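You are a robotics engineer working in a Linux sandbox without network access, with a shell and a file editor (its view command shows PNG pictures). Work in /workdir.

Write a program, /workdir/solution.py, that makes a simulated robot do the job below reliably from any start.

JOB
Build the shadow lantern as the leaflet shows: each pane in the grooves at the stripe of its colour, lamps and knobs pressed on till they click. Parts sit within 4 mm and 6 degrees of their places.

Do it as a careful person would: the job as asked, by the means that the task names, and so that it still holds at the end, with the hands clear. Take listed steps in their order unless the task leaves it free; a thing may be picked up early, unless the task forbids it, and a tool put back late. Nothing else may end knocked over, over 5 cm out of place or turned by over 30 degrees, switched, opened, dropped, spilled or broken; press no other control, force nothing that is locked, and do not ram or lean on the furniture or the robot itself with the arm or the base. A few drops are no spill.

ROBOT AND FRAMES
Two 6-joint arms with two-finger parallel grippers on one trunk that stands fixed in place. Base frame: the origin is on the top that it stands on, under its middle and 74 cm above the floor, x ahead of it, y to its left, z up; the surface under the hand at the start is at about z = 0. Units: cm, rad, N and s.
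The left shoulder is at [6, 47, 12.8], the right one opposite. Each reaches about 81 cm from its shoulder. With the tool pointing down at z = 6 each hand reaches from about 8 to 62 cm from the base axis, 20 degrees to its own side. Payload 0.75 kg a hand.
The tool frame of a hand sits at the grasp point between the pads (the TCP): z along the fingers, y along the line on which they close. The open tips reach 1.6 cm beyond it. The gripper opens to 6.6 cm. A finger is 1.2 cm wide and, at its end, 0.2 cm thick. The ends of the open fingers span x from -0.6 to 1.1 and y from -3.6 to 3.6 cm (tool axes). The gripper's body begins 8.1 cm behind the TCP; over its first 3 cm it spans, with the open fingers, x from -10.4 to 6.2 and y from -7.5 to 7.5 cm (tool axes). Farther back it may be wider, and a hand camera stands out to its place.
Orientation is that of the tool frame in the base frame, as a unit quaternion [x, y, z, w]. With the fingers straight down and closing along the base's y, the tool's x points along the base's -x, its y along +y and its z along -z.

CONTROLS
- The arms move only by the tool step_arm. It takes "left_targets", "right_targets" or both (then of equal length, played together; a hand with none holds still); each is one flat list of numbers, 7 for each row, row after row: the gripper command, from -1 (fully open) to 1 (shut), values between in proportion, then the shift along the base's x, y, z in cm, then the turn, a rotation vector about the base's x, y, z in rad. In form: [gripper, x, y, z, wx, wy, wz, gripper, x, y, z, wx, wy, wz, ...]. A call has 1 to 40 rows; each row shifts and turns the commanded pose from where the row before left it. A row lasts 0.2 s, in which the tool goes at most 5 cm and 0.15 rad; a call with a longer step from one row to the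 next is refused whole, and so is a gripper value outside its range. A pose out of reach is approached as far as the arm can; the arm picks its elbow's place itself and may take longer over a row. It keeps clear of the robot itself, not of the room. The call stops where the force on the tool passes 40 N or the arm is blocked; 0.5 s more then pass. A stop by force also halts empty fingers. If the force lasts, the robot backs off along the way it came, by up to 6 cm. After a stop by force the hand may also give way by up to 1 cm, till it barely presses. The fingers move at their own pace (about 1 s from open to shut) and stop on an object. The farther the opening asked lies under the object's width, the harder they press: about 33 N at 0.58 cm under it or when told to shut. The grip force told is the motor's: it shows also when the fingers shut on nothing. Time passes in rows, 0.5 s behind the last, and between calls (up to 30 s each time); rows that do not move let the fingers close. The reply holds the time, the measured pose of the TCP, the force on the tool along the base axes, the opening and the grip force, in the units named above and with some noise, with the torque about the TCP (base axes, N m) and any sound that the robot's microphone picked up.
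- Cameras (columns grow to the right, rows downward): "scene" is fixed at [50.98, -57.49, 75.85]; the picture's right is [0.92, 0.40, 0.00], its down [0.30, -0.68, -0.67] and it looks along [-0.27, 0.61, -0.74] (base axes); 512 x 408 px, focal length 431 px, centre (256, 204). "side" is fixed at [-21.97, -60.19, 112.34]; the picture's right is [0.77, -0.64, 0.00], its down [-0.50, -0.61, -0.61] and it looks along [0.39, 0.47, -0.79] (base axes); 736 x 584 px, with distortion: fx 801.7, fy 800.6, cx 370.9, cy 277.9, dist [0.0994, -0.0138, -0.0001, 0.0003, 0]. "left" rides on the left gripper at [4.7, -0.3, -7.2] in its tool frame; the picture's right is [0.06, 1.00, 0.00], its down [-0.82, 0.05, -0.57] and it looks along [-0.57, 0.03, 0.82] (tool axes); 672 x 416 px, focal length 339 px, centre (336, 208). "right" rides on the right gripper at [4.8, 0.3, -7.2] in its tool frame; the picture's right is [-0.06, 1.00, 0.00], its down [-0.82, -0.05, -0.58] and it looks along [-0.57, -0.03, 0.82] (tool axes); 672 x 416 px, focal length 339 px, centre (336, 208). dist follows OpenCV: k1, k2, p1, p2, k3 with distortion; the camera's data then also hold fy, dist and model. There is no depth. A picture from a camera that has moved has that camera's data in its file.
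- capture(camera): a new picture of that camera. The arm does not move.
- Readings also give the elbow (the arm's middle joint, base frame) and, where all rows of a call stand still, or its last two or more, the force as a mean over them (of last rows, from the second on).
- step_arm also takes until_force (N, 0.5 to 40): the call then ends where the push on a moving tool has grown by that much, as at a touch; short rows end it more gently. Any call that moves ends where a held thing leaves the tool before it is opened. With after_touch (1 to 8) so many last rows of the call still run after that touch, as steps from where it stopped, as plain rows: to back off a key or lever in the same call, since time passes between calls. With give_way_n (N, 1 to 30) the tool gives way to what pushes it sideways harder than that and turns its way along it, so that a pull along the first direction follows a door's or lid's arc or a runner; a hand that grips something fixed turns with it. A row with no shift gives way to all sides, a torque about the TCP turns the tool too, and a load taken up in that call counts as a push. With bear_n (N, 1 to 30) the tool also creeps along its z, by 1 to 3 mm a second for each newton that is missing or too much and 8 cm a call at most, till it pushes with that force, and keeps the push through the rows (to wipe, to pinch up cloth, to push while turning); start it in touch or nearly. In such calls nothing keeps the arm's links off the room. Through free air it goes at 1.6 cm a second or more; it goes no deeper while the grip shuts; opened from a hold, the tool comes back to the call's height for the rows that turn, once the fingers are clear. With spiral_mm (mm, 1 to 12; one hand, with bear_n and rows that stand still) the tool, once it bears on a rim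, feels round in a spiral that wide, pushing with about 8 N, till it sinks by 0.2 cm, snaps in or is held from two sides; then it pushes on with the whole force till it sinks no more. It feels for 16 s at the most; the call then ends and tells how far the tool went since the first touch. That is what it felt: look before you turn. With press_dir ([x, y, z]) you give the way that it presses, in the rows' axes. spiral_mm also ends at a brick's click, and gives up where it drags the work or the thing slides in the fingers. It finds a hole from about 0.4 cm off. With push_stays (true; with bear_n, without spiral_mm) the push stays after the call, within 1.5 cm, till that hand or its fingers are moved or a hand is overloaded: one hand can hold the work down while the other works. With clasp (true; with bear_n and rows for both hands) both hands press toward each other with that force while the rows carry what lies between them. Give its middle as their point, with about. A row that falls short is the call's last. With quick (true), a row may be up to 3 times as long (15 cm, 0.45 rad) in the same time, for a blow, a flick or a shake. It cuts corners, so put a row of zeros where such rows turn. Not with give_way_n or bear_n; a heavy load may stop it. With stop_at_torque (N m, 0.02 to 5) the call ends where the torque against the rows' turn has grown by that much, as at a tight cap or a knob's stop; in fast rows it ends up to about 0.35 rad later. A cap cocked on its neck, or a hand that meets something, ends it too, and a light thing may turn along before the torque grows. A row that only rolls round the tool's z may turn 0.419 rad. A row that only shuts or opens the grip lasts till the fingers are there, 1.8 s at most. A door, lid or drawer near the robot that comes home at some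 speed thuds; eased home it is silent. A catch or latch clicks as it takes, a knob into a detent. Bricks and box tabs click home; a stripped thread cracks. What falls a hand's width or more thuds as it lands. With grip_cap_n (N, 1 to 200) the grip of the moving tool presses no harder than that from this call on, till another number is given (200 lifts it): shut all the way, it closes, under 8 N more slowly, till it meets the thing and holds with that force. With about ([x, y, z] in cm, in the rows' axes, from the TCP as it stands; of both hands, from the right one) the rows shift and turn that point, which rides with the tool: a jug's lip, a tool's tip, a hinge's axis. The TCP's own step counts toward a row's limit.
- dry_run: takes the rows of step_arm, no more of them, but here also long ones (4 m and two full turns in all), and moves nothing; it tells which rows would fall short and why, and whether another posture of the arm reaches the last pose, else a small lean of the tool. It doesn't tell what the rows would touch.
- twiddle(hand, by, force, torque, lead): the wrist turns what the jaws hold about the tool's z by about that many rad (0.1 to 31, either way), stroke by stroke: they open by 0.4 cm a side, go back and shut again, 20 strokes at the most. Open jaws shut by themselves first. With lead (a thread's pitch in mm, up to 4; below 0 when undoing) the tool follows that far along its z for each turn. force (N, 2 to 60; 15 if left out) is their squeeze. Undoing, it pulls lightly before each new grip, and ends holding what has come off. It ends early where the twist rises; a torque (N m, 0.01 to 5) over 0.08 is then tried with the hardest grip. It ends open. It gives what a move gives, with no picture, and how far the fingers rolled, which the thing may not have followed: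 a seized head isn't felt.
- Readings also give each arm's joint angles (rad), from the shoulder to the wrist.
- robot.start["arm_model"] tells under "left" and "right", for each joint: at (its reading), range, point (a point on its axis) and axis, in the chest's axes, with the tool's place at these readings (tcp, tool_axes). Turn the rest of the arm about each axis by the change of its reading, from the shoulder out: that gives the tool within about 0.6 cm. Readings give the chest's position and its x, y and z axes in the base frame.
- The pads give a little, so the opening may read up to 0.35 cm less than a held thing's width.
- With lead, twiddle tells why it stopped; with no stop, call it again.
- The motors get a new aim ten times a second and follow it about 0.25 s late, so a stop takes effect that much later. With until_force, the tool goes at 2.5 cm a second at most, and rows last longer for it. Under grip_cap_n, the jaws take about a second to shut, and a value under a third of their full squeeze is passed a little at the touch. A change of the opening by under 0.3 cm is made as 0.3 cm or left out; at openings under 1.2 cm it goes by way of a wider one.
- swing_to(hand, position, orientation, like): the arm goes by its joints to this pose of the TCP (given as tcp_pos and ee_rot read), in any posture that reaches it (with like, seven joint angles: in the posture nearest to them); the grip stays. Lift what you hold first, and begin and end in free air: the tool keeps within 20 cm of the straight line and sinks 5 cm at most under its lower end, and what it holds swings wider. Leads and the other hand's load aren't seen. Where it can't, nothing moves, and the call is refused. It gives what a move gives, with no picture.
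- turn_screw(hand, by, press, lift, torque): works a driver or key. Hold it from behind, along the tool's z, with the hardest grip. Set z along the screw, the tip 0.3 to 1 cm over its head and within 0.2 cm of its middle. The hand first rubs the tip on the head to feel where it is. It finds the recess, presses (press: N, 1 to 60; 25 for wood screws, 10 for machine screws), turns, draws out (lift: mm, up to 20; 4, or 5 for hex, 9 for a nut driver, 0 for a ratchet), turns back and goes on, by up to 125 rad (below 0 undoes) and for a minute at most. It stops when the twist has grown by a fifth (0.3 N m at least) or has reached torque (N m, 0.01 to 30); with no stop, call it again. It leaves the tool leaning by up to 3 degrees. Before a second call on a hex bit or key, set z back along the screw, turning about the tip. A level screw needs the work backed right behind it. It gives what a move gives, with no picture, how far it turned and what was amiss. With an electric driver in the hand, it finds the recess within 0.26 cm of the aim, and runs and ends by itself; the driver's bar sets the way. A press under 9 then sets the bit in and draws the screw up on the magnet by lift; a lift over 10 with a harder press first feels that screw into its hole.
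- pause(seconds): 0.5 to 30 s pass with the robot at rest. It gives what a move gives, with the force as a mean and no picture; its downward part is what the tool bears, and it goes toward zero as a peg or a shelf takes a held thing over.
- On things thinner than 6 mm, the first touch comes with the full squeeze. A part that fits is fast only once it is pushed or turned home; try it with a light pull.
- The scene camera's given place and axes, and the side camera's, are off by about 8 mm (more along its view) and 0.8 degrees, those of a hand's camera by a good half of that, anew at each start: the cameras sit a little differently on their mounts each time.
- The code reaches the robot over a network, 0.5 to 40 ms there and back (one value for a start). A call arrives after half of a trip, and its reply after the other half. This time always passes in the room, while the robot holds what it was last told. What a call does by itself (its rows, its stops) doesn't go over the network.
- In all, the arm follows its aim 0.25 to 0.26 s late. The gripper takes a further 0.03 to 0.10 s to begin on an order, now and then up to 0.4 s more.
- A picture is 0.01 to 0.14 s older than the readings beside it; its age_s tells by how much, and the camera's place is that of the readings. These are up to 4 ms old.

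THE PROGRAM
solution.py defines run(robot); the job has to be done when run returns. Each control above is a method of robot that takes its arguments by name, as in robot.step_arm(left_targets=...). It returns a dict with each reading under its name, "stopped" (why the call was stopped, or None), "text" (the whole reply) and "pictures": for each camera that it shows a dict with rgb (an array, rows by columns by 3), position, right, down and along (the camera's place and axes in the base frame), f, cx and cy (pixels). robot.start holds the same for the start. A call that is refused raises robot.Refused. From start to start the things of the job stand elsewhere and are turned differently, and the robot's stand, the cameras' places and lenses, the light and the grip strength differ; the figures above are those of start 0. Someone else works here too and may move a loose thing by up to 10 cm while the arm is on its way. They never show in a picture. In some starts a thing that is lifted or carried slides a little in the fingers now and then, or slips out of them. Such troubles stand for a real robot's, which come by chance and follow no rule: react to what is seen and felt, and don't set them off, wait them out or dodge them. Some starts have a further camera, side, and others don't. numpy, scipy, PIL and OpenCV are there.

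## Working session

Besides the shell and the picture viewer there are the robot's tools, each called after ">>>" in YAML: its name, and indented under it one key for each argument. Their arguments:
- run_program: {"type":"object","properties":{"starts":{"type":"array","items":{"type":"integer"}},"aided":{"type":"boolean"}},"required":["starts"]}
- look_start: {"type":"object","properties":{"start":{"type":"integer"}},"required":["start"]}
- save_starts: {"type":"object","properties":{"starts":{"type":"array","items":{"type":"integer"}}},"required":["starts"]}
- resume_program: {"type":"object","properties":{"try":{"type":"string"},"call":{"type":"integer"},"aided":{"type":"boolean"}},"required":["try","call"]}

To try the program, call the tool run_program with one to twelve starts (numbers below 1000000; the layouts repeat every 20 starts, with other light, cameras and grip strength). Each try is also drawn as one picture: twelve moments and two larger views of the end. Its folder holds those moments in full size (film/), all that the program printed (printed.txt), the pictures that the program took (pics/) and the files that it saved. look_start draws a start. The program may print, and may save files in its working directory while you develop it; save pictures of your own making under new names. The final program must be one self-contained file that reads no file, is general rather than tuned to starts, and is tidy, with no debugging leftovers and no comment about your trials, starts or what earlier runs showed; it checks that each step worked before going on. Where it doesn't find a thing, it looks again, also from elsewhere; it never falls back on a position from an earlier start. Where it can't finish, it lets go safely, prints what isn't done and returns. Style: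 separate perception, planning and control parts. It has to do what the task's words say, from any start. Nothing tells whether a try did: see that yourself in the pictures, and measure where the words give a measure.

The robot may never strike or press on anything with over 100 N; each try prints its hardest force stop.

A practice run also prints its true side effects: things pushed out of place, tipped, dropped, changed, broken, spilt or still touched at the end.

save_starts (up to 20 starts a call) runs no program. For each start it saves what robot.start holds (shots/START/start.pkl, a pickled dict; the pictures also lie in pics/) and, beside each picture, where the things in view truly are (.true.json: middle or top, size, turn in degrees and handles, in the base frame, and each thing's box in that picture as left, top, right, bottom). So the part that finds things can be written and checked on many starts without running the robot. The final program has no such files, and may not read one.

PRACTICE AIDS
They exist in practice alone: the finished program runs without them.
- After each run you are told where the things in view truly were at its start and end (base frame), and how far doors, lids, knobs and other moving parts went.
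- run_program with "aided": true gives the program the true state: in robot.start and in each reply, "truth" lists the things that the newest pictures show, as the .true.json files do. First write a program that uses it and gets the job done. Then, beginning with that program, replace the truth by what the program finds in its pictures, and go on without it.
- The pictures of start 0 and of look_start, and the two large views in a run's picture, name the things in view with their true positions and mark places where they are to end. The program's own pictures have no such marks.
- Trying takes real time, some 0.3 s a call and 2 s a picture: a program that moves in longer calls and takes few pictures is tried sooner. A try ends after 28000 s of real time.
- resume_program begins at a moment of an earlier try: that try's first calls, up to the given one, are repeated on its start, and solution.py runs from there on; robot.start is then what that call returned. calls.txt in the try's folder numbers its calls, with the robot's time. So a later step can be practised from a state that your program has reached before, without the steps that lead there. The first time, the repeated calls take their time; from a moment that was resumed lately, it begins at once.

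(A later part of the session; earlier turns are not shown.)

```bash
cd /workdir; ls; ls src dev old/src1 runs; wc -l src/*.py dev/*.py; cat src/a_geometry.py src/b_shapes.py
```

```text
dev
mont.py
old
pics
runs
shots
solution.py
src
start0
summ.py
v
zoom.py
dev:
E.pkl
a1.py
a2.py
a4.py
a5.py
a6.py
c1.pkl
c1.py
c2.py
c3.py
c4.py
c5.py
c6.py
e1.py
e2.py
e3.py
e4.py
kin.py
m1.pkl
m1.py
m2.py
m_base.py
m_finger.py
meas.py
util.py
xlib.py

old/src1:
a_geometry.py
b_shapes.py
c_parts.py
d_fitting.py

runs:
002_start16
003_start0
004_start16
005_start4
006_start11
006_start2
006_start7
007_start0
007_start11
007_start7

src:
a_geometry.py
b_shapes.py
c_parts.py
d_fitting.py
e_kit.py
f_arm.py
  151 src/a_geometry.py
  125 src/b_shapes.py
  127 src/c_parts.py
  339 src/d_fitting.py
   73 src/e_kit.py
  199 src/f_arm.py
   16 dev/a1.py
   21 dev/a2.py
   13 dev/a4.py
   25 dev/a5.py
   11 dev/a6.py
   27 dev/c1.py
   13 dev/c2.py
    9 dev/c3.py
   53 dev/c4.py
   23 dev/c5.py
    8 dev/c6.py
   30 dev/e1.py
   46 dev/e2.py
   25 dev/e3.py
   29 dev/e4.py
   27 dev/kin.py
   24 dev/m1.py
   14 dev/m2.py
   26 dev/m_base.py
   60 dev/m_finger.py
  101 dev/meas.py
   50 dev/util.py
   49 dev/xlib.py
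 1714 total
import copy
import heapq
import itertools
from dataclasses import dataclass, replace
from functools import lru_cache

import cv2
import numpy as np
from scipy.optimize import least_squares
from scipy.spatial import ConvexHull
from scipy.spatial.transform import Rotation

# ======================================================================================
# Geometry: rigid transforms are 4 x 4 matrices; lengths are in cm, angles in rad
# ======================================================================================

DEG = np.pi / 180
UP = np.array([0.0, 0.0, 1.0])


def rot(vector):
    return cv2.Rodrigues(np.asarray(vector, float))[0]


def rot_z(angle):
    c, s = np.cos(angle), np.sin(angle)
    return np.array([[c, -s, 0], [s, c, 0], [0, 0, 1]])


def rot_y(angle):
    c, s = np.cos(angle), np.sin(angle)
    return np.array([[c, 0, s], [0, 1, 0], [-s, 0, c]])


def rotvec(R):
    return Rotation.from_matrix(R).as_rotvec()


def rigid(R=None, p=(0, 0, 0)):
    T = np.eye(4)
    T[:3, :3] = np.eye(3) if R is None else R
    T[:3, 3] = p
    return T


def upright(x=0.0, y=0.0, z=0.0, yaw=0.0):
    return rigid(rot_z(yaw), (x, y, z))


def inverse(T):
    return rigid(T[:3, :3].T, -T[:3, :3].T @ T[:3, 3])


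def apply(T, points):
    return np.asarray(points, float) @ T[:3, :3].T + T[:3, 3]


def nudged(T, twist):
    """T shifted and turned in its own axes."""
    return T @ rigid(rot(twist[3:]), twist[:3])


def twist_between(A, B):
    """The twist that takes A to B, in A's axes."""
    D = inverse(A) @ B
    return np.r_[D[:3, 3], rotvec(D[:3, :3])]


def shifted(T, shift):
    """T shifted in its parent's axes."""
    return rigid(None, shift) @ T


def yaw_of(T):
    return np.arctan2(T[1, 0] - T[0, 1], T[0, 0] + T[1, 1])


def lean_of(T):
    return np.arccos(np.clip(T[2, 2], -1, 1))


def wrapped(angle, period=2 * np.pi):
    return (angle + period / 2) % period - period / 2


def unit(v):
    v = np.asarray(v, float)
    return v / (np.linalg.norm(v, axis=-1, keepdims=True) + 1e-12)


def heading(azimuth):
    return np.array([np.cos(azimuth), np.sin(azimuth), 0.0])


def adjoint(T):
    """Turns a twist in T's own axes into the same motion in its parent's."""
    R, (x, y, z) = T[:3, :3], T[:3, 3]
    return np.block([[R, np.array([[0, -z, y], [z, 0, -x], [-y, x, 0]]) @ R], [np.zeros((3, 3)), R]])


class Solid:
    """The convex hull of up to 24 points."""

    def __init__(self, points):
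        hull = ConvexHull(np.array(points, float))
        self.corners = hull.points[hull.vertices]
        self.planes = hull.equations[np.unique(hull.equations.round(5), axis=0, return_index=True)[1]]
        on = np.abs(self.corners @ self.planes[:, :3].T + self.planes[:, 3]) < 1e-4
        ends = np.argwhere(np.triu(on.astype(int) @ on.T >= 2, 1))
        edges = self.corners[ends[:, 0]] - self.corners[ends[:, 1]]
        self.edges = self._distinct(edges[np.argsort(-np.linalg.norm(edges, axis=1))], 5)
        self.normals = self._distinct(self.planes[:, :3], 9)

    @staticmethod
    def _distinct(ways, count):
        ways = unit(ways)
        return np.resize(ways[~np.triu(np.abs(ways @ ways.T) > 0.999, 1).any(0)], (count, 3))


class Hull:
    """Several solids, stacked for distance queries."""

    def __init__(self, corners, normals, edges):
        self.corners, self.normals, self.edges = corners, normals, edges
        self.low, self.high = corners.min(1), corners.max(1)

    @classmethod
    def of(cls, solids):
        return cls(np.array([np.resize(s.corners, (24, 3)) for s in solids]),
                   np.array([s.normals for s in solids]), np.array([s.edges for s in solids]))

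    @classmethod
    def joined(cls, hulls):
        return cls(*(np.concatenate([getattr(h, name) for h in hulls]) for name in ("corners", "normals", "edges")))

    def at(self, T):
        return Hull(apply(T, self.corners), self.normals @ T[:3, :3].T, self.edges @ T[:3, :3].T)

    def distance(self, other, limit):
        """The gap to another hull by separating axes; gaps over the limit read as the limit."""
        apart = np.maximum(self.low[:, None] - other.high, other.low - self.high[:, None])
        i, j = np.nonzero(apart.max(2) < limit)
        if not len(i):
            return limit
        skew = np.cross(self.edges[i][:, :, None], other.edges[j][:, None]).reshape(len(i), -1, 3)
        axes = np.concatenate([self.normals[i], other.normals[j], unit(skew + 1e-9)], 1).transpose(0, 2, 1)
        a, b = self.corners[i] @ axes, other.corners[j] @ axes
        gaps = np.maximum(a.min(1) - b.max(1), b.min(1) - a.max(1)).max(1)
        return min(limit, np.maximum(gaps, np.linalg.norm(apart[i, j].clip(0), axis=1) - 9 * (gaps < 0)).min())




# ======================================================================================
# Perception 1: shapes, as sampled edges and convex solids
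# ======================================================================================

# How the inner side of an edge differs from the outer one, as weights on log R, G, B.
ANY, BRIGHT, DARK, RED, YELLOW, WARM = range(6)
CONTRASTS = np.array([[0, 0, 0], [1.4, 0.9, 0], [-1.4, -0.9, 0], [3, -3, 0], [1, 2, -3], [3, 0, -3]], np.float32)
EDGE_STEP = 0.2


class Shape:
    """Edges that show in pictures, and convex solids that hide what lies behind them."""

    def __init__(self, glossy=False):
        self.glossy = glossy
        self.rows, self.cones, self.solids = [], [], []

    def _edge(self, at, along, inward, face_a, face_b, kind, length):
        columns = [np.broadcast_to(np.asarray(c, float), np.shape(at)) for c in (at, along, inward, face_a, face_b)]
        self.rows.append(np.c_[np.hstack(columns), np.full(len(at), kind), np.full(len(at), length / len(at))])

    def line(self, a, b, face_a, face_b, kind, inward=None, step=EDGE_STEP):
        """An edge between two faces, seen where it is an outline; with one face, a marking."""
        a, b = np.array(a, float), np.array(b, float)
        length = np.linalg.norm(b - a)
        count = max(2, round(length / step))
        trim = min(0.1 / length, 0.2)
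        at = a + np.linspace(trim, 1 - trim, count)[:, None] * (b - a)
        inward = -np.add(face_a, face_b) if inward is None else inward
        self._edge(at, unit(b - a), inward, face_a, face_b, kind, length)

    def patch(self, corners, face, kind, step=EDGE_STEP):
        corners = np.array(corners, float)
        for a, b in zip(corners, np.roll(corners, -1, 0)):
            self.line(a, b, face, face, kind, corners.mean(0) - (a + b) / 2, step)

    def flat_patch(self, x, y, z, half_x, half_y, kind):
        self.patch([(x + i * half_x, y + j * half_y, z) for i, j in ((1, 1), (-1, 1), (-1, -1), (1, -1))], UP, kind)

    def ring(self, x, y, z, radius, face_a, face_b, kind):
        """A level circle; its faces are given as (outward, upward) normals."""
        count = int(np.clip(round(radius * 6) * 6, 18, 90))
        angle = np.arange(count) * 2 * np.pi / count
        out = np.c_[np.cos(angle), np.sin(angle), 0 * angle]
        a, b = (face[0] * out + face[1] * UP for face in (face_a, face_b))
        inward = -out if np.allclose(face_a, face_b) else -(a + b)
        self._edge((x, y, z) + radius * out, np.cross(UP, out), inward, a, b, kind, 2 * np.pi * radius)

    def spot(self, x, y, z, radius, kind):
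        self.ring(x, y, z, radius, (0, 1), (0, 1), kind)

    def solid(self, points):
        self.solids.append(Solid(points))

    def box(self, low, high, kind=None, opaque=True, step=EDGE_STEP):
        ends = np.array([low, high], float)
        if opaque:
            self.solid(list(itertools.product(*ends.T)))
        if kind is None:
            return
        for axis, i, j in itertools.product(range(3), (0, 1), (0, 1)):
            u, v = (axis + 1) % 3, (axis + 2) % 3
            a = ends[0].copy()
            a[u], a[v] = ends[i, u], ends[j, v]
            b = a.copy()
            b[axis] = ends[1, axis]
            self.line(a, b, np.eye(3)[u] * (2 * i - 1), np.eye(3)[v] * (2 * j - 1), kind, step=step)

    def turned(self, profile, kind, x=0.0, y=0.0, opaque=True):
        """A convex body of revolution with flat ends; the profile lists (radius, z) upward."""
        profile = np.array(profile, float)
        slopes = np.diff(profile, axis=0)
        faces = [(0, -1), *unit(np.c_[slopes[:, 1], -slopes[:, 0]]), (0, 1)]
        if kind is not None:
            for (radius, z), below, above in zip(profile, faces, faces[1:]):
                self.ring(x, y, z, radius, below, above, kind)
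            self.cones += [(x, y, a, b, face, kind) for a, b, face in zip(profile, profile[1:], faces[1:])]
        if opaque:
            around = [1.04 * heading(k * np.pi / 4) for k in range(8)]
            self.solid([(x, y, z) + radius * way for radius, z in profile for way in around])

    def done(self):
        self.rows = np.vstack(self.rows) if self.rows else np.zeros((0, 17))
        self.corners = np.vstack([solid.corners for solid in self.solids])
        self.hull = Hull.of(self.solids)
        return self

    @classmethod
    def joined(cls, placed, red_as):
        """One shape made of others, each shifted to its place."""
        whole = cls()
        for shape, T in placed:
            rows = shape.rows.copy()
            rows[:, :3] += T[:3, 3]
            rows[rows[:, 15] == RED, 15] = red_as
            whole.rows.append(rows)
            whole.cones += [(x + T[0, 3], y + T[1, 3], a + (0, T[2, 3]), b + (0, T[2, 3]), *rest)
                            for x, y, a, b, *rest in shape.cones]
            whole.solids += [Solid(apply(T, solid.corners)) for solid in shape.solids]
        return whole.done()

    def outline(self, eye):
        """Rows of (point, tangent, inward, kind, length) and whether each faces the eye."""
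        rows = self.rows
        sight = unit(eye - rows[:, :3])
        a, b = (rows[:, 9:12] * sight).sum(1), (rows[:, 12:15] * sight).sum(1)
        marking = (rows[:, 9:12] == rows[:, 12:15]).all(1)
        grazing = 0.2 if self.glossy else 0.03
        parts = [rows[:, [0, 1, 2, 3, 4, 5, 6, 7, 8, 15, 16]]]
        shown = [np.where(marking, a > 0.12, (np.minimum(a, b) < 0) & (np.maximum(a, b) > grazing))]
        for x, y, low, high, face, kind in self.cones:
            to_eye = eye - (x, y, low[1])
            cosine = (face[0] * low[0] - face[1] * to_eye[2]) / (face[0] * np.hypot(*to_eye[:2]) + 1e-9)
            length = np.linalg.norm(high - low)
            count = max(2, round(length / EDGE_STEP))
            radius, z = (low + ((np.arange(count) + 0.5) / count)[:, None] * (high - low)).T
            for side in (1, -1):
                out = heading(np.arctan2(to_eye[1], to_eye[0]) + side * np.arccos(np.clip(cosine, -1, 1)))
                at = (x, y, 0) + np.outer(radius, out) + np.outer(z, UP)
                rest = np.r_[unit(at[-1] - at[0]), -out, kind, length / count]
                parts.append(np.c_[at, np.tile(rest, (count, 1))])
                shown.append(np.full(count, abs(cosine) < 0.95))
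        return np.vstack(parts), np.concatenate(shown)
```

```bash
cd /workdir; cat src/c_parts.py src/e_kit.py src/f_arm.py
```

```text
# ======================================================================================
# Perception 2: the kit and the gripper
# ======================================================================================

D = dict(k0=0.6, kz0=0.62, kz1=1.02, kz2=1.55, k3=0.58, kz3=2.08, kz4=2.45, h=2.220, s0=5.600, s1=6.760, sl=3.650, c=4.910, w=0.920, px=1.760, bz=2.600, br=0.730, pz=3.800, pr=0.250, pt=0.200, hr=0.600, lr=0.710, lz=1.100, lb=0.690, lz2=2.450, lr3=0.450, lz3=2.750, wr=2.750, wh=1.000, wb=0.700, wo=0.270, whh=1.000, dr=2.910, dh=6.400, db=0.800, dt=7.000, do=0.280, d1=0.400, d2=5.800, sr=0.600, sz=10.600, sp=0.200, st=12.800, ow=0.877, oz=12.680, og=0.225, op=0.300, opz=14.520, ot=14.850, otr=0.100, aw=4.310, ah=10.620, at=0.145, ai=3.600, a1=0.700, a2=10.000, fw=6.060, fi=3.900, fh=0.780, fr=0.355, fc=4.900, kr=0.755, kz=0.450, kb=0.850, kc=1.200, rx=9.000, ry=5.400, rz=2.600, qx=1.610, qy=9.770, qz=2.400, bw=1.390, bh=2.450, tx0=-15.000, tx1=15.000, ty0=-12.500, ty1=12.500, tz=1.200)


def base_shape(D=D):
    shape = Shape(glossy=True)
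    h = D["h"]
    shape.box((-7, -7, 0), (7, 7, h), DARK, step=0.3)
    for s in (1, -1):
        shape.flat_patch(s * (D["s0"] + D["s1"]) / 2, 0, h, (D["s1"] - D["s0"]) / 2, D["sl"], YELLOW)
        shape.flat_patch(0, s * (D["s0"] + D["s1"]) / 2, h, D["sl"], (D["s1"] - D["s0"]) / 2, RED)
        for t in (1, -1):
            shape.flat_patch(s * D["c"], t * D["c"], h, D["w"], D["w"], DARK)
        shape.turned([(D["br"], h), (D["br"], D["bz"])], BRIGHT, s * D["px"])
        shape.turned([(D["pr"], D["bz"]), (D["pr"], D["pz"])], None, s * D["px"])
    shape.spot(0, 0, h, D["hr"], DARK)
    return shape.done()


def lamp_shape(D=D):
    shape = Shape()
    shape.turned([(D["lr"], 0), (D["lr"], D["lz"])], ANY)
    shape.turned([(D["lb"], D["lz"]), (D["lb"], D["lz2"]), (D["lr3"], D["lz3"])], BRIGHT)
    return shape.done()


def wheel_shape(D=D):
    shape = Shape()
    shape.turned([(D["wr"], 0), (D["wr"], D["wh"])], YELLOW)
    shape.spot(0, 0, D["wh"], D["wb"], ANY)
    shape.spot(0, 0, D["wh"], D["wo"], DARK)
    return shape.done()


def drum_shape(D=D):
    shape = Shape()
    shape.turned([(D["dr"], 0), (D["dr"], D["dh"])], BRIGHT)
    shape.turned([(D["db"], D["dh"]), (D["db"], D["dt"])], ANY)
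    shape.spot(0, 0, D["dt"], D["do"], DARK)
    return shape.done()


def spindle_shape(D=D):
    shape = Shape()
    shape.turned([(D["sr"], 0), (D["sr"], D["sz"])], ANY)
    shape.turned([(D["sp"], D["sz"]), (D["sp"], D["st"])], ANY)
    return shape.done()


def post_shape(D=D):
    shape = Shape(glossy=True)
    w = D["ow"]
    shape.box((-w, -w, 0), (w, w, D["oz"]), RED)
    for k, side in itertools.product(range(4), (1, -1)):
        out, across = heading(k * np.pi / 2), side * heading((k + 1) * np.pi / 2)
        foot = w * out + D["og"] * across
        shape.line(foot + 0.5 * UP, foot + D["oz"] * UP, out - 0.0 * across, out - 0.0 * across, BRIGHT, across, 0.4)
    shape.turned([(D["op"], D["oz"]), (D["op"], D["opz"]), (D["otr"], D["ot"])], ANY)
    return shape.done()


def pane_shape(kind, D=D):
    shape = Shape()
    shape.box((-D["at"], -D["aw"], 0), (D["at"], D["aw"], D["ah"]), kind)
    return shape.done()


def frame_shape(D=D):
    shape = Shape(glossy=True)
    w, i, h = D["fw"], D["fi"], D["fh"]
    shape.box((-w, -w, 0), (w, w, h), RED, opaque=False)
    for k in range(4):
        R = rot_z(k * np.pi / 2)
        out = R[:, 0]
        shape.solid([R @ p for p in itertools.product((i, w), (-w, w), (0, h))])
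        shape.line(R @ (i, -i, h), R @ (i, i, h), UP, -out, RED)
        shape.line(R @ (i, -i, 0), R @ (i, i, 0), -UP, -out, RED)
        shape.spot(*R @ (D["fc"], D["fc"], h), D["fr"], DARK)
    return shape.done()


def knob_shape(D=D):
    shape = Shape()
    shape.turned([(D["kr"], 0), (D["kr"], D["kz"])], YELLOW)
    shape.turned([(D["k0"], D["kz0"]), (D["kb"], D["kz1"]), (D["kb"], D["kz2"]), (D["k3"], D["kz3"]), (0.1, D["kz4"])], YELLOW, opaque=False)
    shape.turned([(0.78, 0.7), (0.78, 1.8), (0.2, 2.45)], None)
    return shape.done()


def block_shape(x, y, z):
    shape = Shape()
    shape.box((-x, -y, 0), (x, y, z), ANY, step=0.4)
    return shape.done()


def finger_shape(side):
    """A finger in the tool's frame, with its tip's inner face at y = 0."""
    shape = Shape()
    flip = np.array([1, side, 1])
    near, far = np.array([0.92, 0, 1.7]) * flip, np.array([-0.06, 0, 1.7]) * flip
    facing = unit((1, 0, -1.5))
    shape.line(near, far, facing, facing, DARK, -UP + side * np.array([0, 1, 0]), 0.1)
    shape.line(far, (-1.79, 0.476, -2.9) * flip, facing, facing, DARK, (0, side, 0))
    shape.line((0.92, 0.181, 1.7) * flip, (1.444, 1.31, -0.9) * flip, facing, facing, DARK, (0, -side, -1))
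    shape.solid(np.array([(0.92, 0, 1.7), (-0.06, 0, 1.7), (0.92, 0.18, 1.7), (-0.06, 0.18, 1.7),
                          (2.12, 0.6, -4.2), (2.12, 2.8, -4.2), (-2.28, 0.6, -4.2), (-2.28, 2.8, -4.2)]) * flip)
    shape.box(*np.sort(np.array([(-2.4, 0.7, -11.0), (2.4, 4.2, -3.9)]) * flip, 0))
    return shape.done()


def boxes_shape(*boxes):
    shape = Shape()
    for low, high in boxes:
        shape.box(low, high)
    return shape.done()


BASE = base_shape()
FINGERS = {side: finger_shape(side) for side in (1, -1)}
PALM = boxes_shape(((-3.2, -5, -13), (3.2, 5, -8.1)), ((-3.5, -4, -23), (3.5, 4, -13)),
                   ((3, -1.7, -10), (6.3, 1.7, -6.3)), ((-10.6, -2.7, -15), (-3, 2.7, -8.0)))
FOREARM = boxes_shape(((-3.5, -4, -33), (3.5, 4, 0)))


# ======================================================================================
# The kit: how each kind of part rests, is held and is seated
# ======================================================================================

TRAY = 0.4
DECK = 2.22
CORNER = 4.91
SHOULDER = 13.1


@dataclass(eq=False)
class Kind:
    name: str
    shape: Shape
    hand: str
    period: float        # the turn that leaves it the same; 0 for a round part
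    rest: float          # the height of its foot as the kit comes
    lift: float          # how far it must rise to come free
    width: float         # between the pads
    pinches: tuple       # (x, y, z, azimuth) of the points where it may be held
    tip: float           # the height of the point that finds the seat
    entry: float         # how far over its seat it first meets the rim
    clear: float         # how far over its seat it may come in from the side
    squeeze: float = 200
    press: float = 0     # the most that its click may take, in N


LAMP = Kind("lamp", lamp_shape(), "right", 0, TRAY, 2.0, 1.4, ((0, 0, 1.6, 0),), 0, 1.2, 2.6, press=25)
SPINDLE = Kind("spindle", spindle_shape(), "right", 0, 0.7, 3.2, 1.2, ((0, 0, 9.4, 0),), 0, 1.8, 6.5)
DRUM = Kind("drum", drum_shape(), "right", 0, TRAY, 2.0, 5.8, ((0, 0, 5.2, 0),), 6.0, 2.2, 9.6, squeeze=8)
WHEEL = Kind("vane wheel", wheel_shape(), "right", 0, 1.2, 2.0, 5.5, ((0, 0, 0.6, 0),), 0, 1.2, 2.6, squeeze=8)
POST = Kind("post", post_shape(), "left", np.pi / 2, 0.7, 3.2, 1.76, ((0, 0, 11.2, 0), (0, 0, 11.9, 0)), 0, 1.8, 3.3)
PANE_PINCHES = tuple((0, y, 9.6, np.pi / 2) for y in (0, 1.5, -1.5))
RED_PANE = Kind("red pane", pane_shape(RED), "right", np.pi, 0.7, 3.4, 0.3, PANE_PINCHES, 0, 10.9, 14.0)
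YELLOW_PANE = replace(RED_PANE, name="yellow pane", shape=pane_shape(YELLOW))
FRAME = Kind("top frame", frame_shape(), "left", np.pi / 2, 1.15, 2.5, 2.16,
             ((-4.98, 0, 0.5, np.pi / 2), (4.98, 0, 0.5, np.pi / 2)), 0, 2.2, 3.6)
KNOB = Kind("knob", knob_shape(), "left", 0, TRAY, 3.5, 1.7, ((0, 0, 1.35, 0),), 0, 1.4, 2.8, press=25)

CORNERS = [(x * CORNER, y * CORNER) for x, y in itertools.product((1, -1), repeat=2)]

# The leaflet's steps in their order: each lists kinds of parts with their seats on the base.
LEAFLET = [
    [(LAMP, upright(x, 0, 2.6)) for x in (1.76, -1.76)],
    [(SPINDLE, upright(z=0.4))],
    [(DRUM, upright(z=5.0))],
    [(WHEEL, upright(z=12.0))],
    [(POST, upright(x, y, 0.4)) for x, y in CORNERS],
    [((YELLOW_PANE, RED_PANE)[k % 2], upright(yaw=k * np.pi / 2) @ upright(CORNER, 0, DECK)) for k in range(4)],
    [(FRAME, upright(z=SHOULDER))],
    [(KNOB, upright(x, y, SHOULDER + 0.8)) for x, y in CORNERS],
]


@dataclass(eq=False)
class Stand:
    """A wooden block that holds parts upright in a row of slots."""
    name: str
    block: Shape
    period: float
    kinds: tuple
    slots: list

    def filled(self, contrast):
        return Shape.joined([(self.block, np.eye(4))] + [(self.kinds[0].shape, slot) for slot in self.slots], contrast)


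ROW = (-7.5, -2.5, 2.5, 7.5)
PANE_RACK = Stand("pane rack", block_shape(9, 5.4, 2.2), np.pi, (RED_PANE, YELLOW_PANE), [upright(x, 0, 0.3) for x in ROW])
POST_RACK = Stand("post rack", block_shape(9.77, 1.61, 2.0), np.pi, (POST,), [upright(x, 0, 0.3) for x in ROW])
SPINDLE_BLOCK = Stand("spindle block", block_shape(1.39, 1.39, 2.05), np.pi / 2, (SPINDLE,), [upright(z=0.3)])


# ======================================================================================
# Kinematics: the arm as its motors read it, and as it truly stands
# ======================================================================================

SHOULDERS = {"left": np.array([6, 47, 12.8]), "right": np.array([6, -47, 12.8])}
UPPER_ARM, LOWER_ARM, HAND = np.array([5.955, 0, 30]), 30.0, 19.97
JOINT_LOW = np.array([-2.9, -1.7, 0.5, -2.0, 0.25, -2.9])
JOINT_HIGH = np.array([2.9, 1.17, 2.8, 2.0, 2.1, 2.9])
DOWN = np.diag([-1.0, 1.0, -1.0])
OPEN = 6.6

# How far each link may truly lie from its nominal place, shoulder to tool: cm, then rad.
LINK_ERRORS = np.array([[0.4, 0.3, 0.12, 0.004, 0.01, 0.02], [0.1, 0.05, 0.05, 0.002, 0.02, 0.002],
                        [0.15, 0.05, 0.1, 0.002, 0.025, 0.002], [0.1, 0.05, 0.1, 0.002, 0.003, 0.05],
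                        [0.03, 0.03, 0.03, 0.002, 0.035, 0.002], [0.03, 0.03, 0.03, 0.002, 0.002, 0.04],
                        [0.1, 0.05, 0.1, 0.004, 0.005, 0.002]])
MOUNT_ERROR = np.array([0.4, 0.4, 0.4, 0.008, 0.008, 0.008])
READING_ERROR = np.array([0.02, 0.02, 0.02, 0.0006, 0.0006, 0.0006])


def links(hand, q):
    return [rigid(None, SHOULDERS[hand]), rigid(rot_z(q[0])), rigid(rot_y(q[1]), rot_y(q[1]) @ UPPER_ARM),
            rigid(rot_y(q[2]), rot_y(q[2]) @ UP * LOWER_ARM), rigid(rot_z(q[3])), rigid(rot_y(q[4])),
            rigid(rot_z(q[5]), HAND * UP)]


def forward(hand, q):
    return np.linalg.multi_dot(links(hand, q))


def backward(hand, T):
    """The joint angles for a pose, with the elbow up; None where it is out of reach."""
    wrist = T[:3, 3] - HAND * T[:3, 2] - SHOULDERS[hand]
    upper, crook = np.linalg.norm(UPPER_ARM), np.arctan2(UPPER_ARM[0], UPPER_ARM[2])
    cosine = (wrist @ wrist - upper ** 2 - LOWER_ARM ** 2) / (2 * upper * LOWER_ARM)
    if abs(cosine) > 1:
        return None
    bend, swing = np.arccos(cosine), np.arctan2(wrist[1], wrist[0])
    pitch = (np.arctan2(np.hypot(*wrist[:2]), wrist[2]) - crook
             - np.arctan2(LOWER_ARM * np.sin(bend), upper + LOWER_ARM * cosine))
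    M = (rot_z(swing) @ rot_y(pitch + bend + crook)).T @ T[:3, :3]
    return np.array([swing, pitch, bend + crook, np.arctan2(M[1, 2], M[0, 2]), np.arccos(np.clip(M[2, 2], -1, 1)),
                     np.arctan2(M[2, 1], -M[2, 0])])


def jacobian(hand, q, point):
    """The motion of a point on the tool (3 rows) and the tool's turn (3 rows) with each joint."""
    frames = list(itertools.accumulate(links(hand, q), np.matmul))
    axes = np.array([frame[:3, k] for frame, k in zip(frames, (2, 1, 1, 2, 1, 2))])
    return np.r_[np.cross(axes, point - np.array([frame[:3, 3] for frame in frames[:6]])).T, axes.T]


def read_pose(reply, hand):
    return rigid(Rotation.from_quat(reply[hand + "_ee_rot"]).as_matrix(), reply[hand + "_tcp_pos"])


def camera_pose(picture):
    axes = np.array([picture["right"], picture["down"], picture["along"]]).T
    return rigid(Rotation.from_matrix(axes).as_matrix(), picture["position"])


def tool_turn(azimuth, tilt):
    """The fingers lean from straight down toward the azimuth, with the camera behind them."""
    return rot_z(azimuth) @ rot_y(-tilt) @ DOWN


class Arm:
    """What is known of one arm: its readings, the errors of its links and its camera's mount."""

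    def __init__(self, hand, belief, start):
        self.hand, self.belief = hand, belief
        self.errors = [belief.add(np.eye(4), deviations) for deviations in LINK_ERRORS]
        picture = start["pictures"][hand]
        self.lens = {key: picture[key] for key in ("f", "cx", "cy")}
        self.nominal_mount = inverse(read_pose(start, hand)) @ camera_pose(picture)
        self.mount = belief.add(self.nominal_mount, MOUNT_ERROR)
        self.held = None
        self.read(start)

    def read(self, reply):
        self.q = backward(self.hand, read_pose(reply, self.hand))
        self.gap = reply[self.hand + "_finger_gap"]
        self.force = np.array(reply[self.hand + "_ft_force"])

    def chain(self, q=None):
        nominal = links(self.hand, self.q if q is None else q)
        return tuple(pose for link, error in zip(nominal, self.errors) for pose in (Pose(link), error))

    def pose(self, q=None):
        return composed(self.chain(q))

    def joints_for(self, T):
        """The readings at which the tool truly has this pose; None where it cannot."""
        nominal = shifted(T, 2 * unit(SHOULDERS[self.hand] - T[:3, 3]))
        for _ in range(3):
            q = backward(self.hand, nominal)
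            if q is None:
                return None
            nominal = T @ inverse(self.pose(q)) @ nominal
        q = backward(self.hand, nominal)
        return q if q is not None and (q > JOINT_LOW).all() and (q < JOINT_HIGH).all() else None

    def finger_items(self, chain, fitted=False):
        return [Item(shape, chain + (Pose(upright(y=side * self.gap / 2)),), fitted, 0.12)
                for side, shape in FINGERS.items()]

    def body_items(self, chain):
        return self.finger_items(chain) + [Item(PALM, chain, False, 0.3), Item(FOREARM, chain[:8], False, 0.3)]


# ======================================================================================
# Control 1: moving soft, sticky joints
# ======================================================================================

class Setback(Exception):
    """A step did not go as planned; it may be tried again."""


class Drive:
    """Commands one arm. A joint rests at its command less a sag and less a drag against its last motion."""

    SAG = np.array([0, -8, 15, 0, -25, 0]) * 1e-3
    DRAG = np.array([3, 10.5, 8.5, 3, 3, 3.5]) * 1e-3
    SCATTER = np.array([1.2, 1.8, 1.8, 2.5, 2.5, 3]) * 1e-3
    RUN_UP = np.array([6, 8, 8, 12, 12, 14]) * 1e-3

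    def __init__(self, robot, arm, arms, start):
        self.robot, self.arm, self.arms, self.hand = robot, arm, arms, arm.hand
        self.aim = read_pose(start, arm.hand)
        self.sag, self.doubt = np.zeros(6), np.full(6, 0.01 ** 2)
        self.grip, self.sounds = -1.0, []

    def send(self, commands, **options):
        """Plays joint commands, one for each row."""
        for first in range(0, len(commands), 40):
            rows, aims = [], [self.aim] + [forward(self.hand, c) for c in commands[first:first + 40]]
            for a, b in zip(aims, aims[1:]):
                rows += [self.grip, *(b[:3, 3] - a[:3, 3]), *rotvec(b[:3, :3] @ a[:3, :3].T)]
            self._call(rows, **options)
            self.aim = aims[-1]

    def _call(self, rows, **options):
        reply = self.robot.step_arm(**{self.hand + "_targets": [float(x) for x in rows]}, **options)
        for arm in self.arms:
            arm.read(reply)
        self.sounds += [line for line in reply["text"].splitlines() if "sound" in line or "hear" in line]
        if reply["stopped"] or "out of reach" in reply["text"]:
            self.aim = forward(self.hand, self.arm.q + self.sag)
            self.doubt += 0.02 ** 2
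            raise Setback(f"the {self.hand} arm was stopped ({reply['stopped']})")

    def _learn(self, goal, ways, travel):
        """Corrects the sag of the joints that came to rest after a run in a known direction."""
        self.doubt += (0.0007 + 0.02 * travel) ** 2
        gain = self.doubt / (self.doubt + self.SCATTER ** 2) * (ways != 0)
        self.sag += gain * (goal - self.arm.q)
        self.doubt *= 1 - gain

    def _stride(self, a, b):
        """How far the tool goes between two postures, with a turn counted at the hand's length."""
        step = twist_between(forward(self.hand, a), forward(self.hand, b))
        return max(np.linalg.norm(step[:3]), 28 * np.linalg.norm(step[3:]), 25 * np.abs(b - a).max())

    def follow(self, path, pace, free=True):
        """Goes along postures at about pace cm a row; free says that nothing is touched."""
        start, commands, ways = self.arm.q, [], np.zeros(6)
        for a, b in zip([start, *path], path):
            ways = np.sign(b - a) * (np.abs(b - a) > 0.001)
            count = int(self._stride(a, b) / pace * (1.5 if pace > 1 else 1)) + 1
            share = np.arange(1, count + 1) / count
            share = (1 - np.cos(np.pi * share)) / 2 if pace > 1 else share
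            commands += list(a + share[:, None] * (b - a) + self.sag + self.DRAG * ways)
        self.send(commands + commands[-1:] * (2 if pace > 1 else 1) + [path[-1] + self.sag] * free)
        if free:
            self._learn(path[-1], ways * (np.abs(path[-1] - start) > 0.004), np.abs(path[-1] - start).max())

    def line(self, T, pace=0.8, free=True):
        """Takes the tool straight to a pose."""
        here = self.arm.pose()
        twist = twist_between(here, T)
        count = int(np.linalg.norm(twist[:3]) / 1.5) + 1
        path = [self.arm.joints_for(nudged(here, twist * k / count)) for k in range(1, count + 1)]
        if any(q is None for q in path):
            raise Setback(f"a straight move is beyond the {self.hand} arm's reach")
        self.follow(path, pace, free)

    def run_up(self, goal, moving):
        """Brings some joints to their goal from a little way off, since they cannot creep; the rest stay."""
        ways = np.array([1, 1, 1, 1, 1, 1]) * moving
        goal = np.where(moving, goal, self.arm.q)
        back, there = goal - ways * (self.RUN_UP + self.DRAG), goal + ways * self.DRAG
        self.send(list(np.array([back, back, (goal + there) / 2, there, there, there, goal]) + self.sag))
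        self._learn(goal, ways, 0)

    def fingers(self, gap, squeeze=200):
        self.grip = float(np.clip(1 - 2 * gap / OPEN, -1, 1))
        self._call([self.grip, 0, 0, 0, 0, 0, 0], grip_cap_n=squeeze)
```

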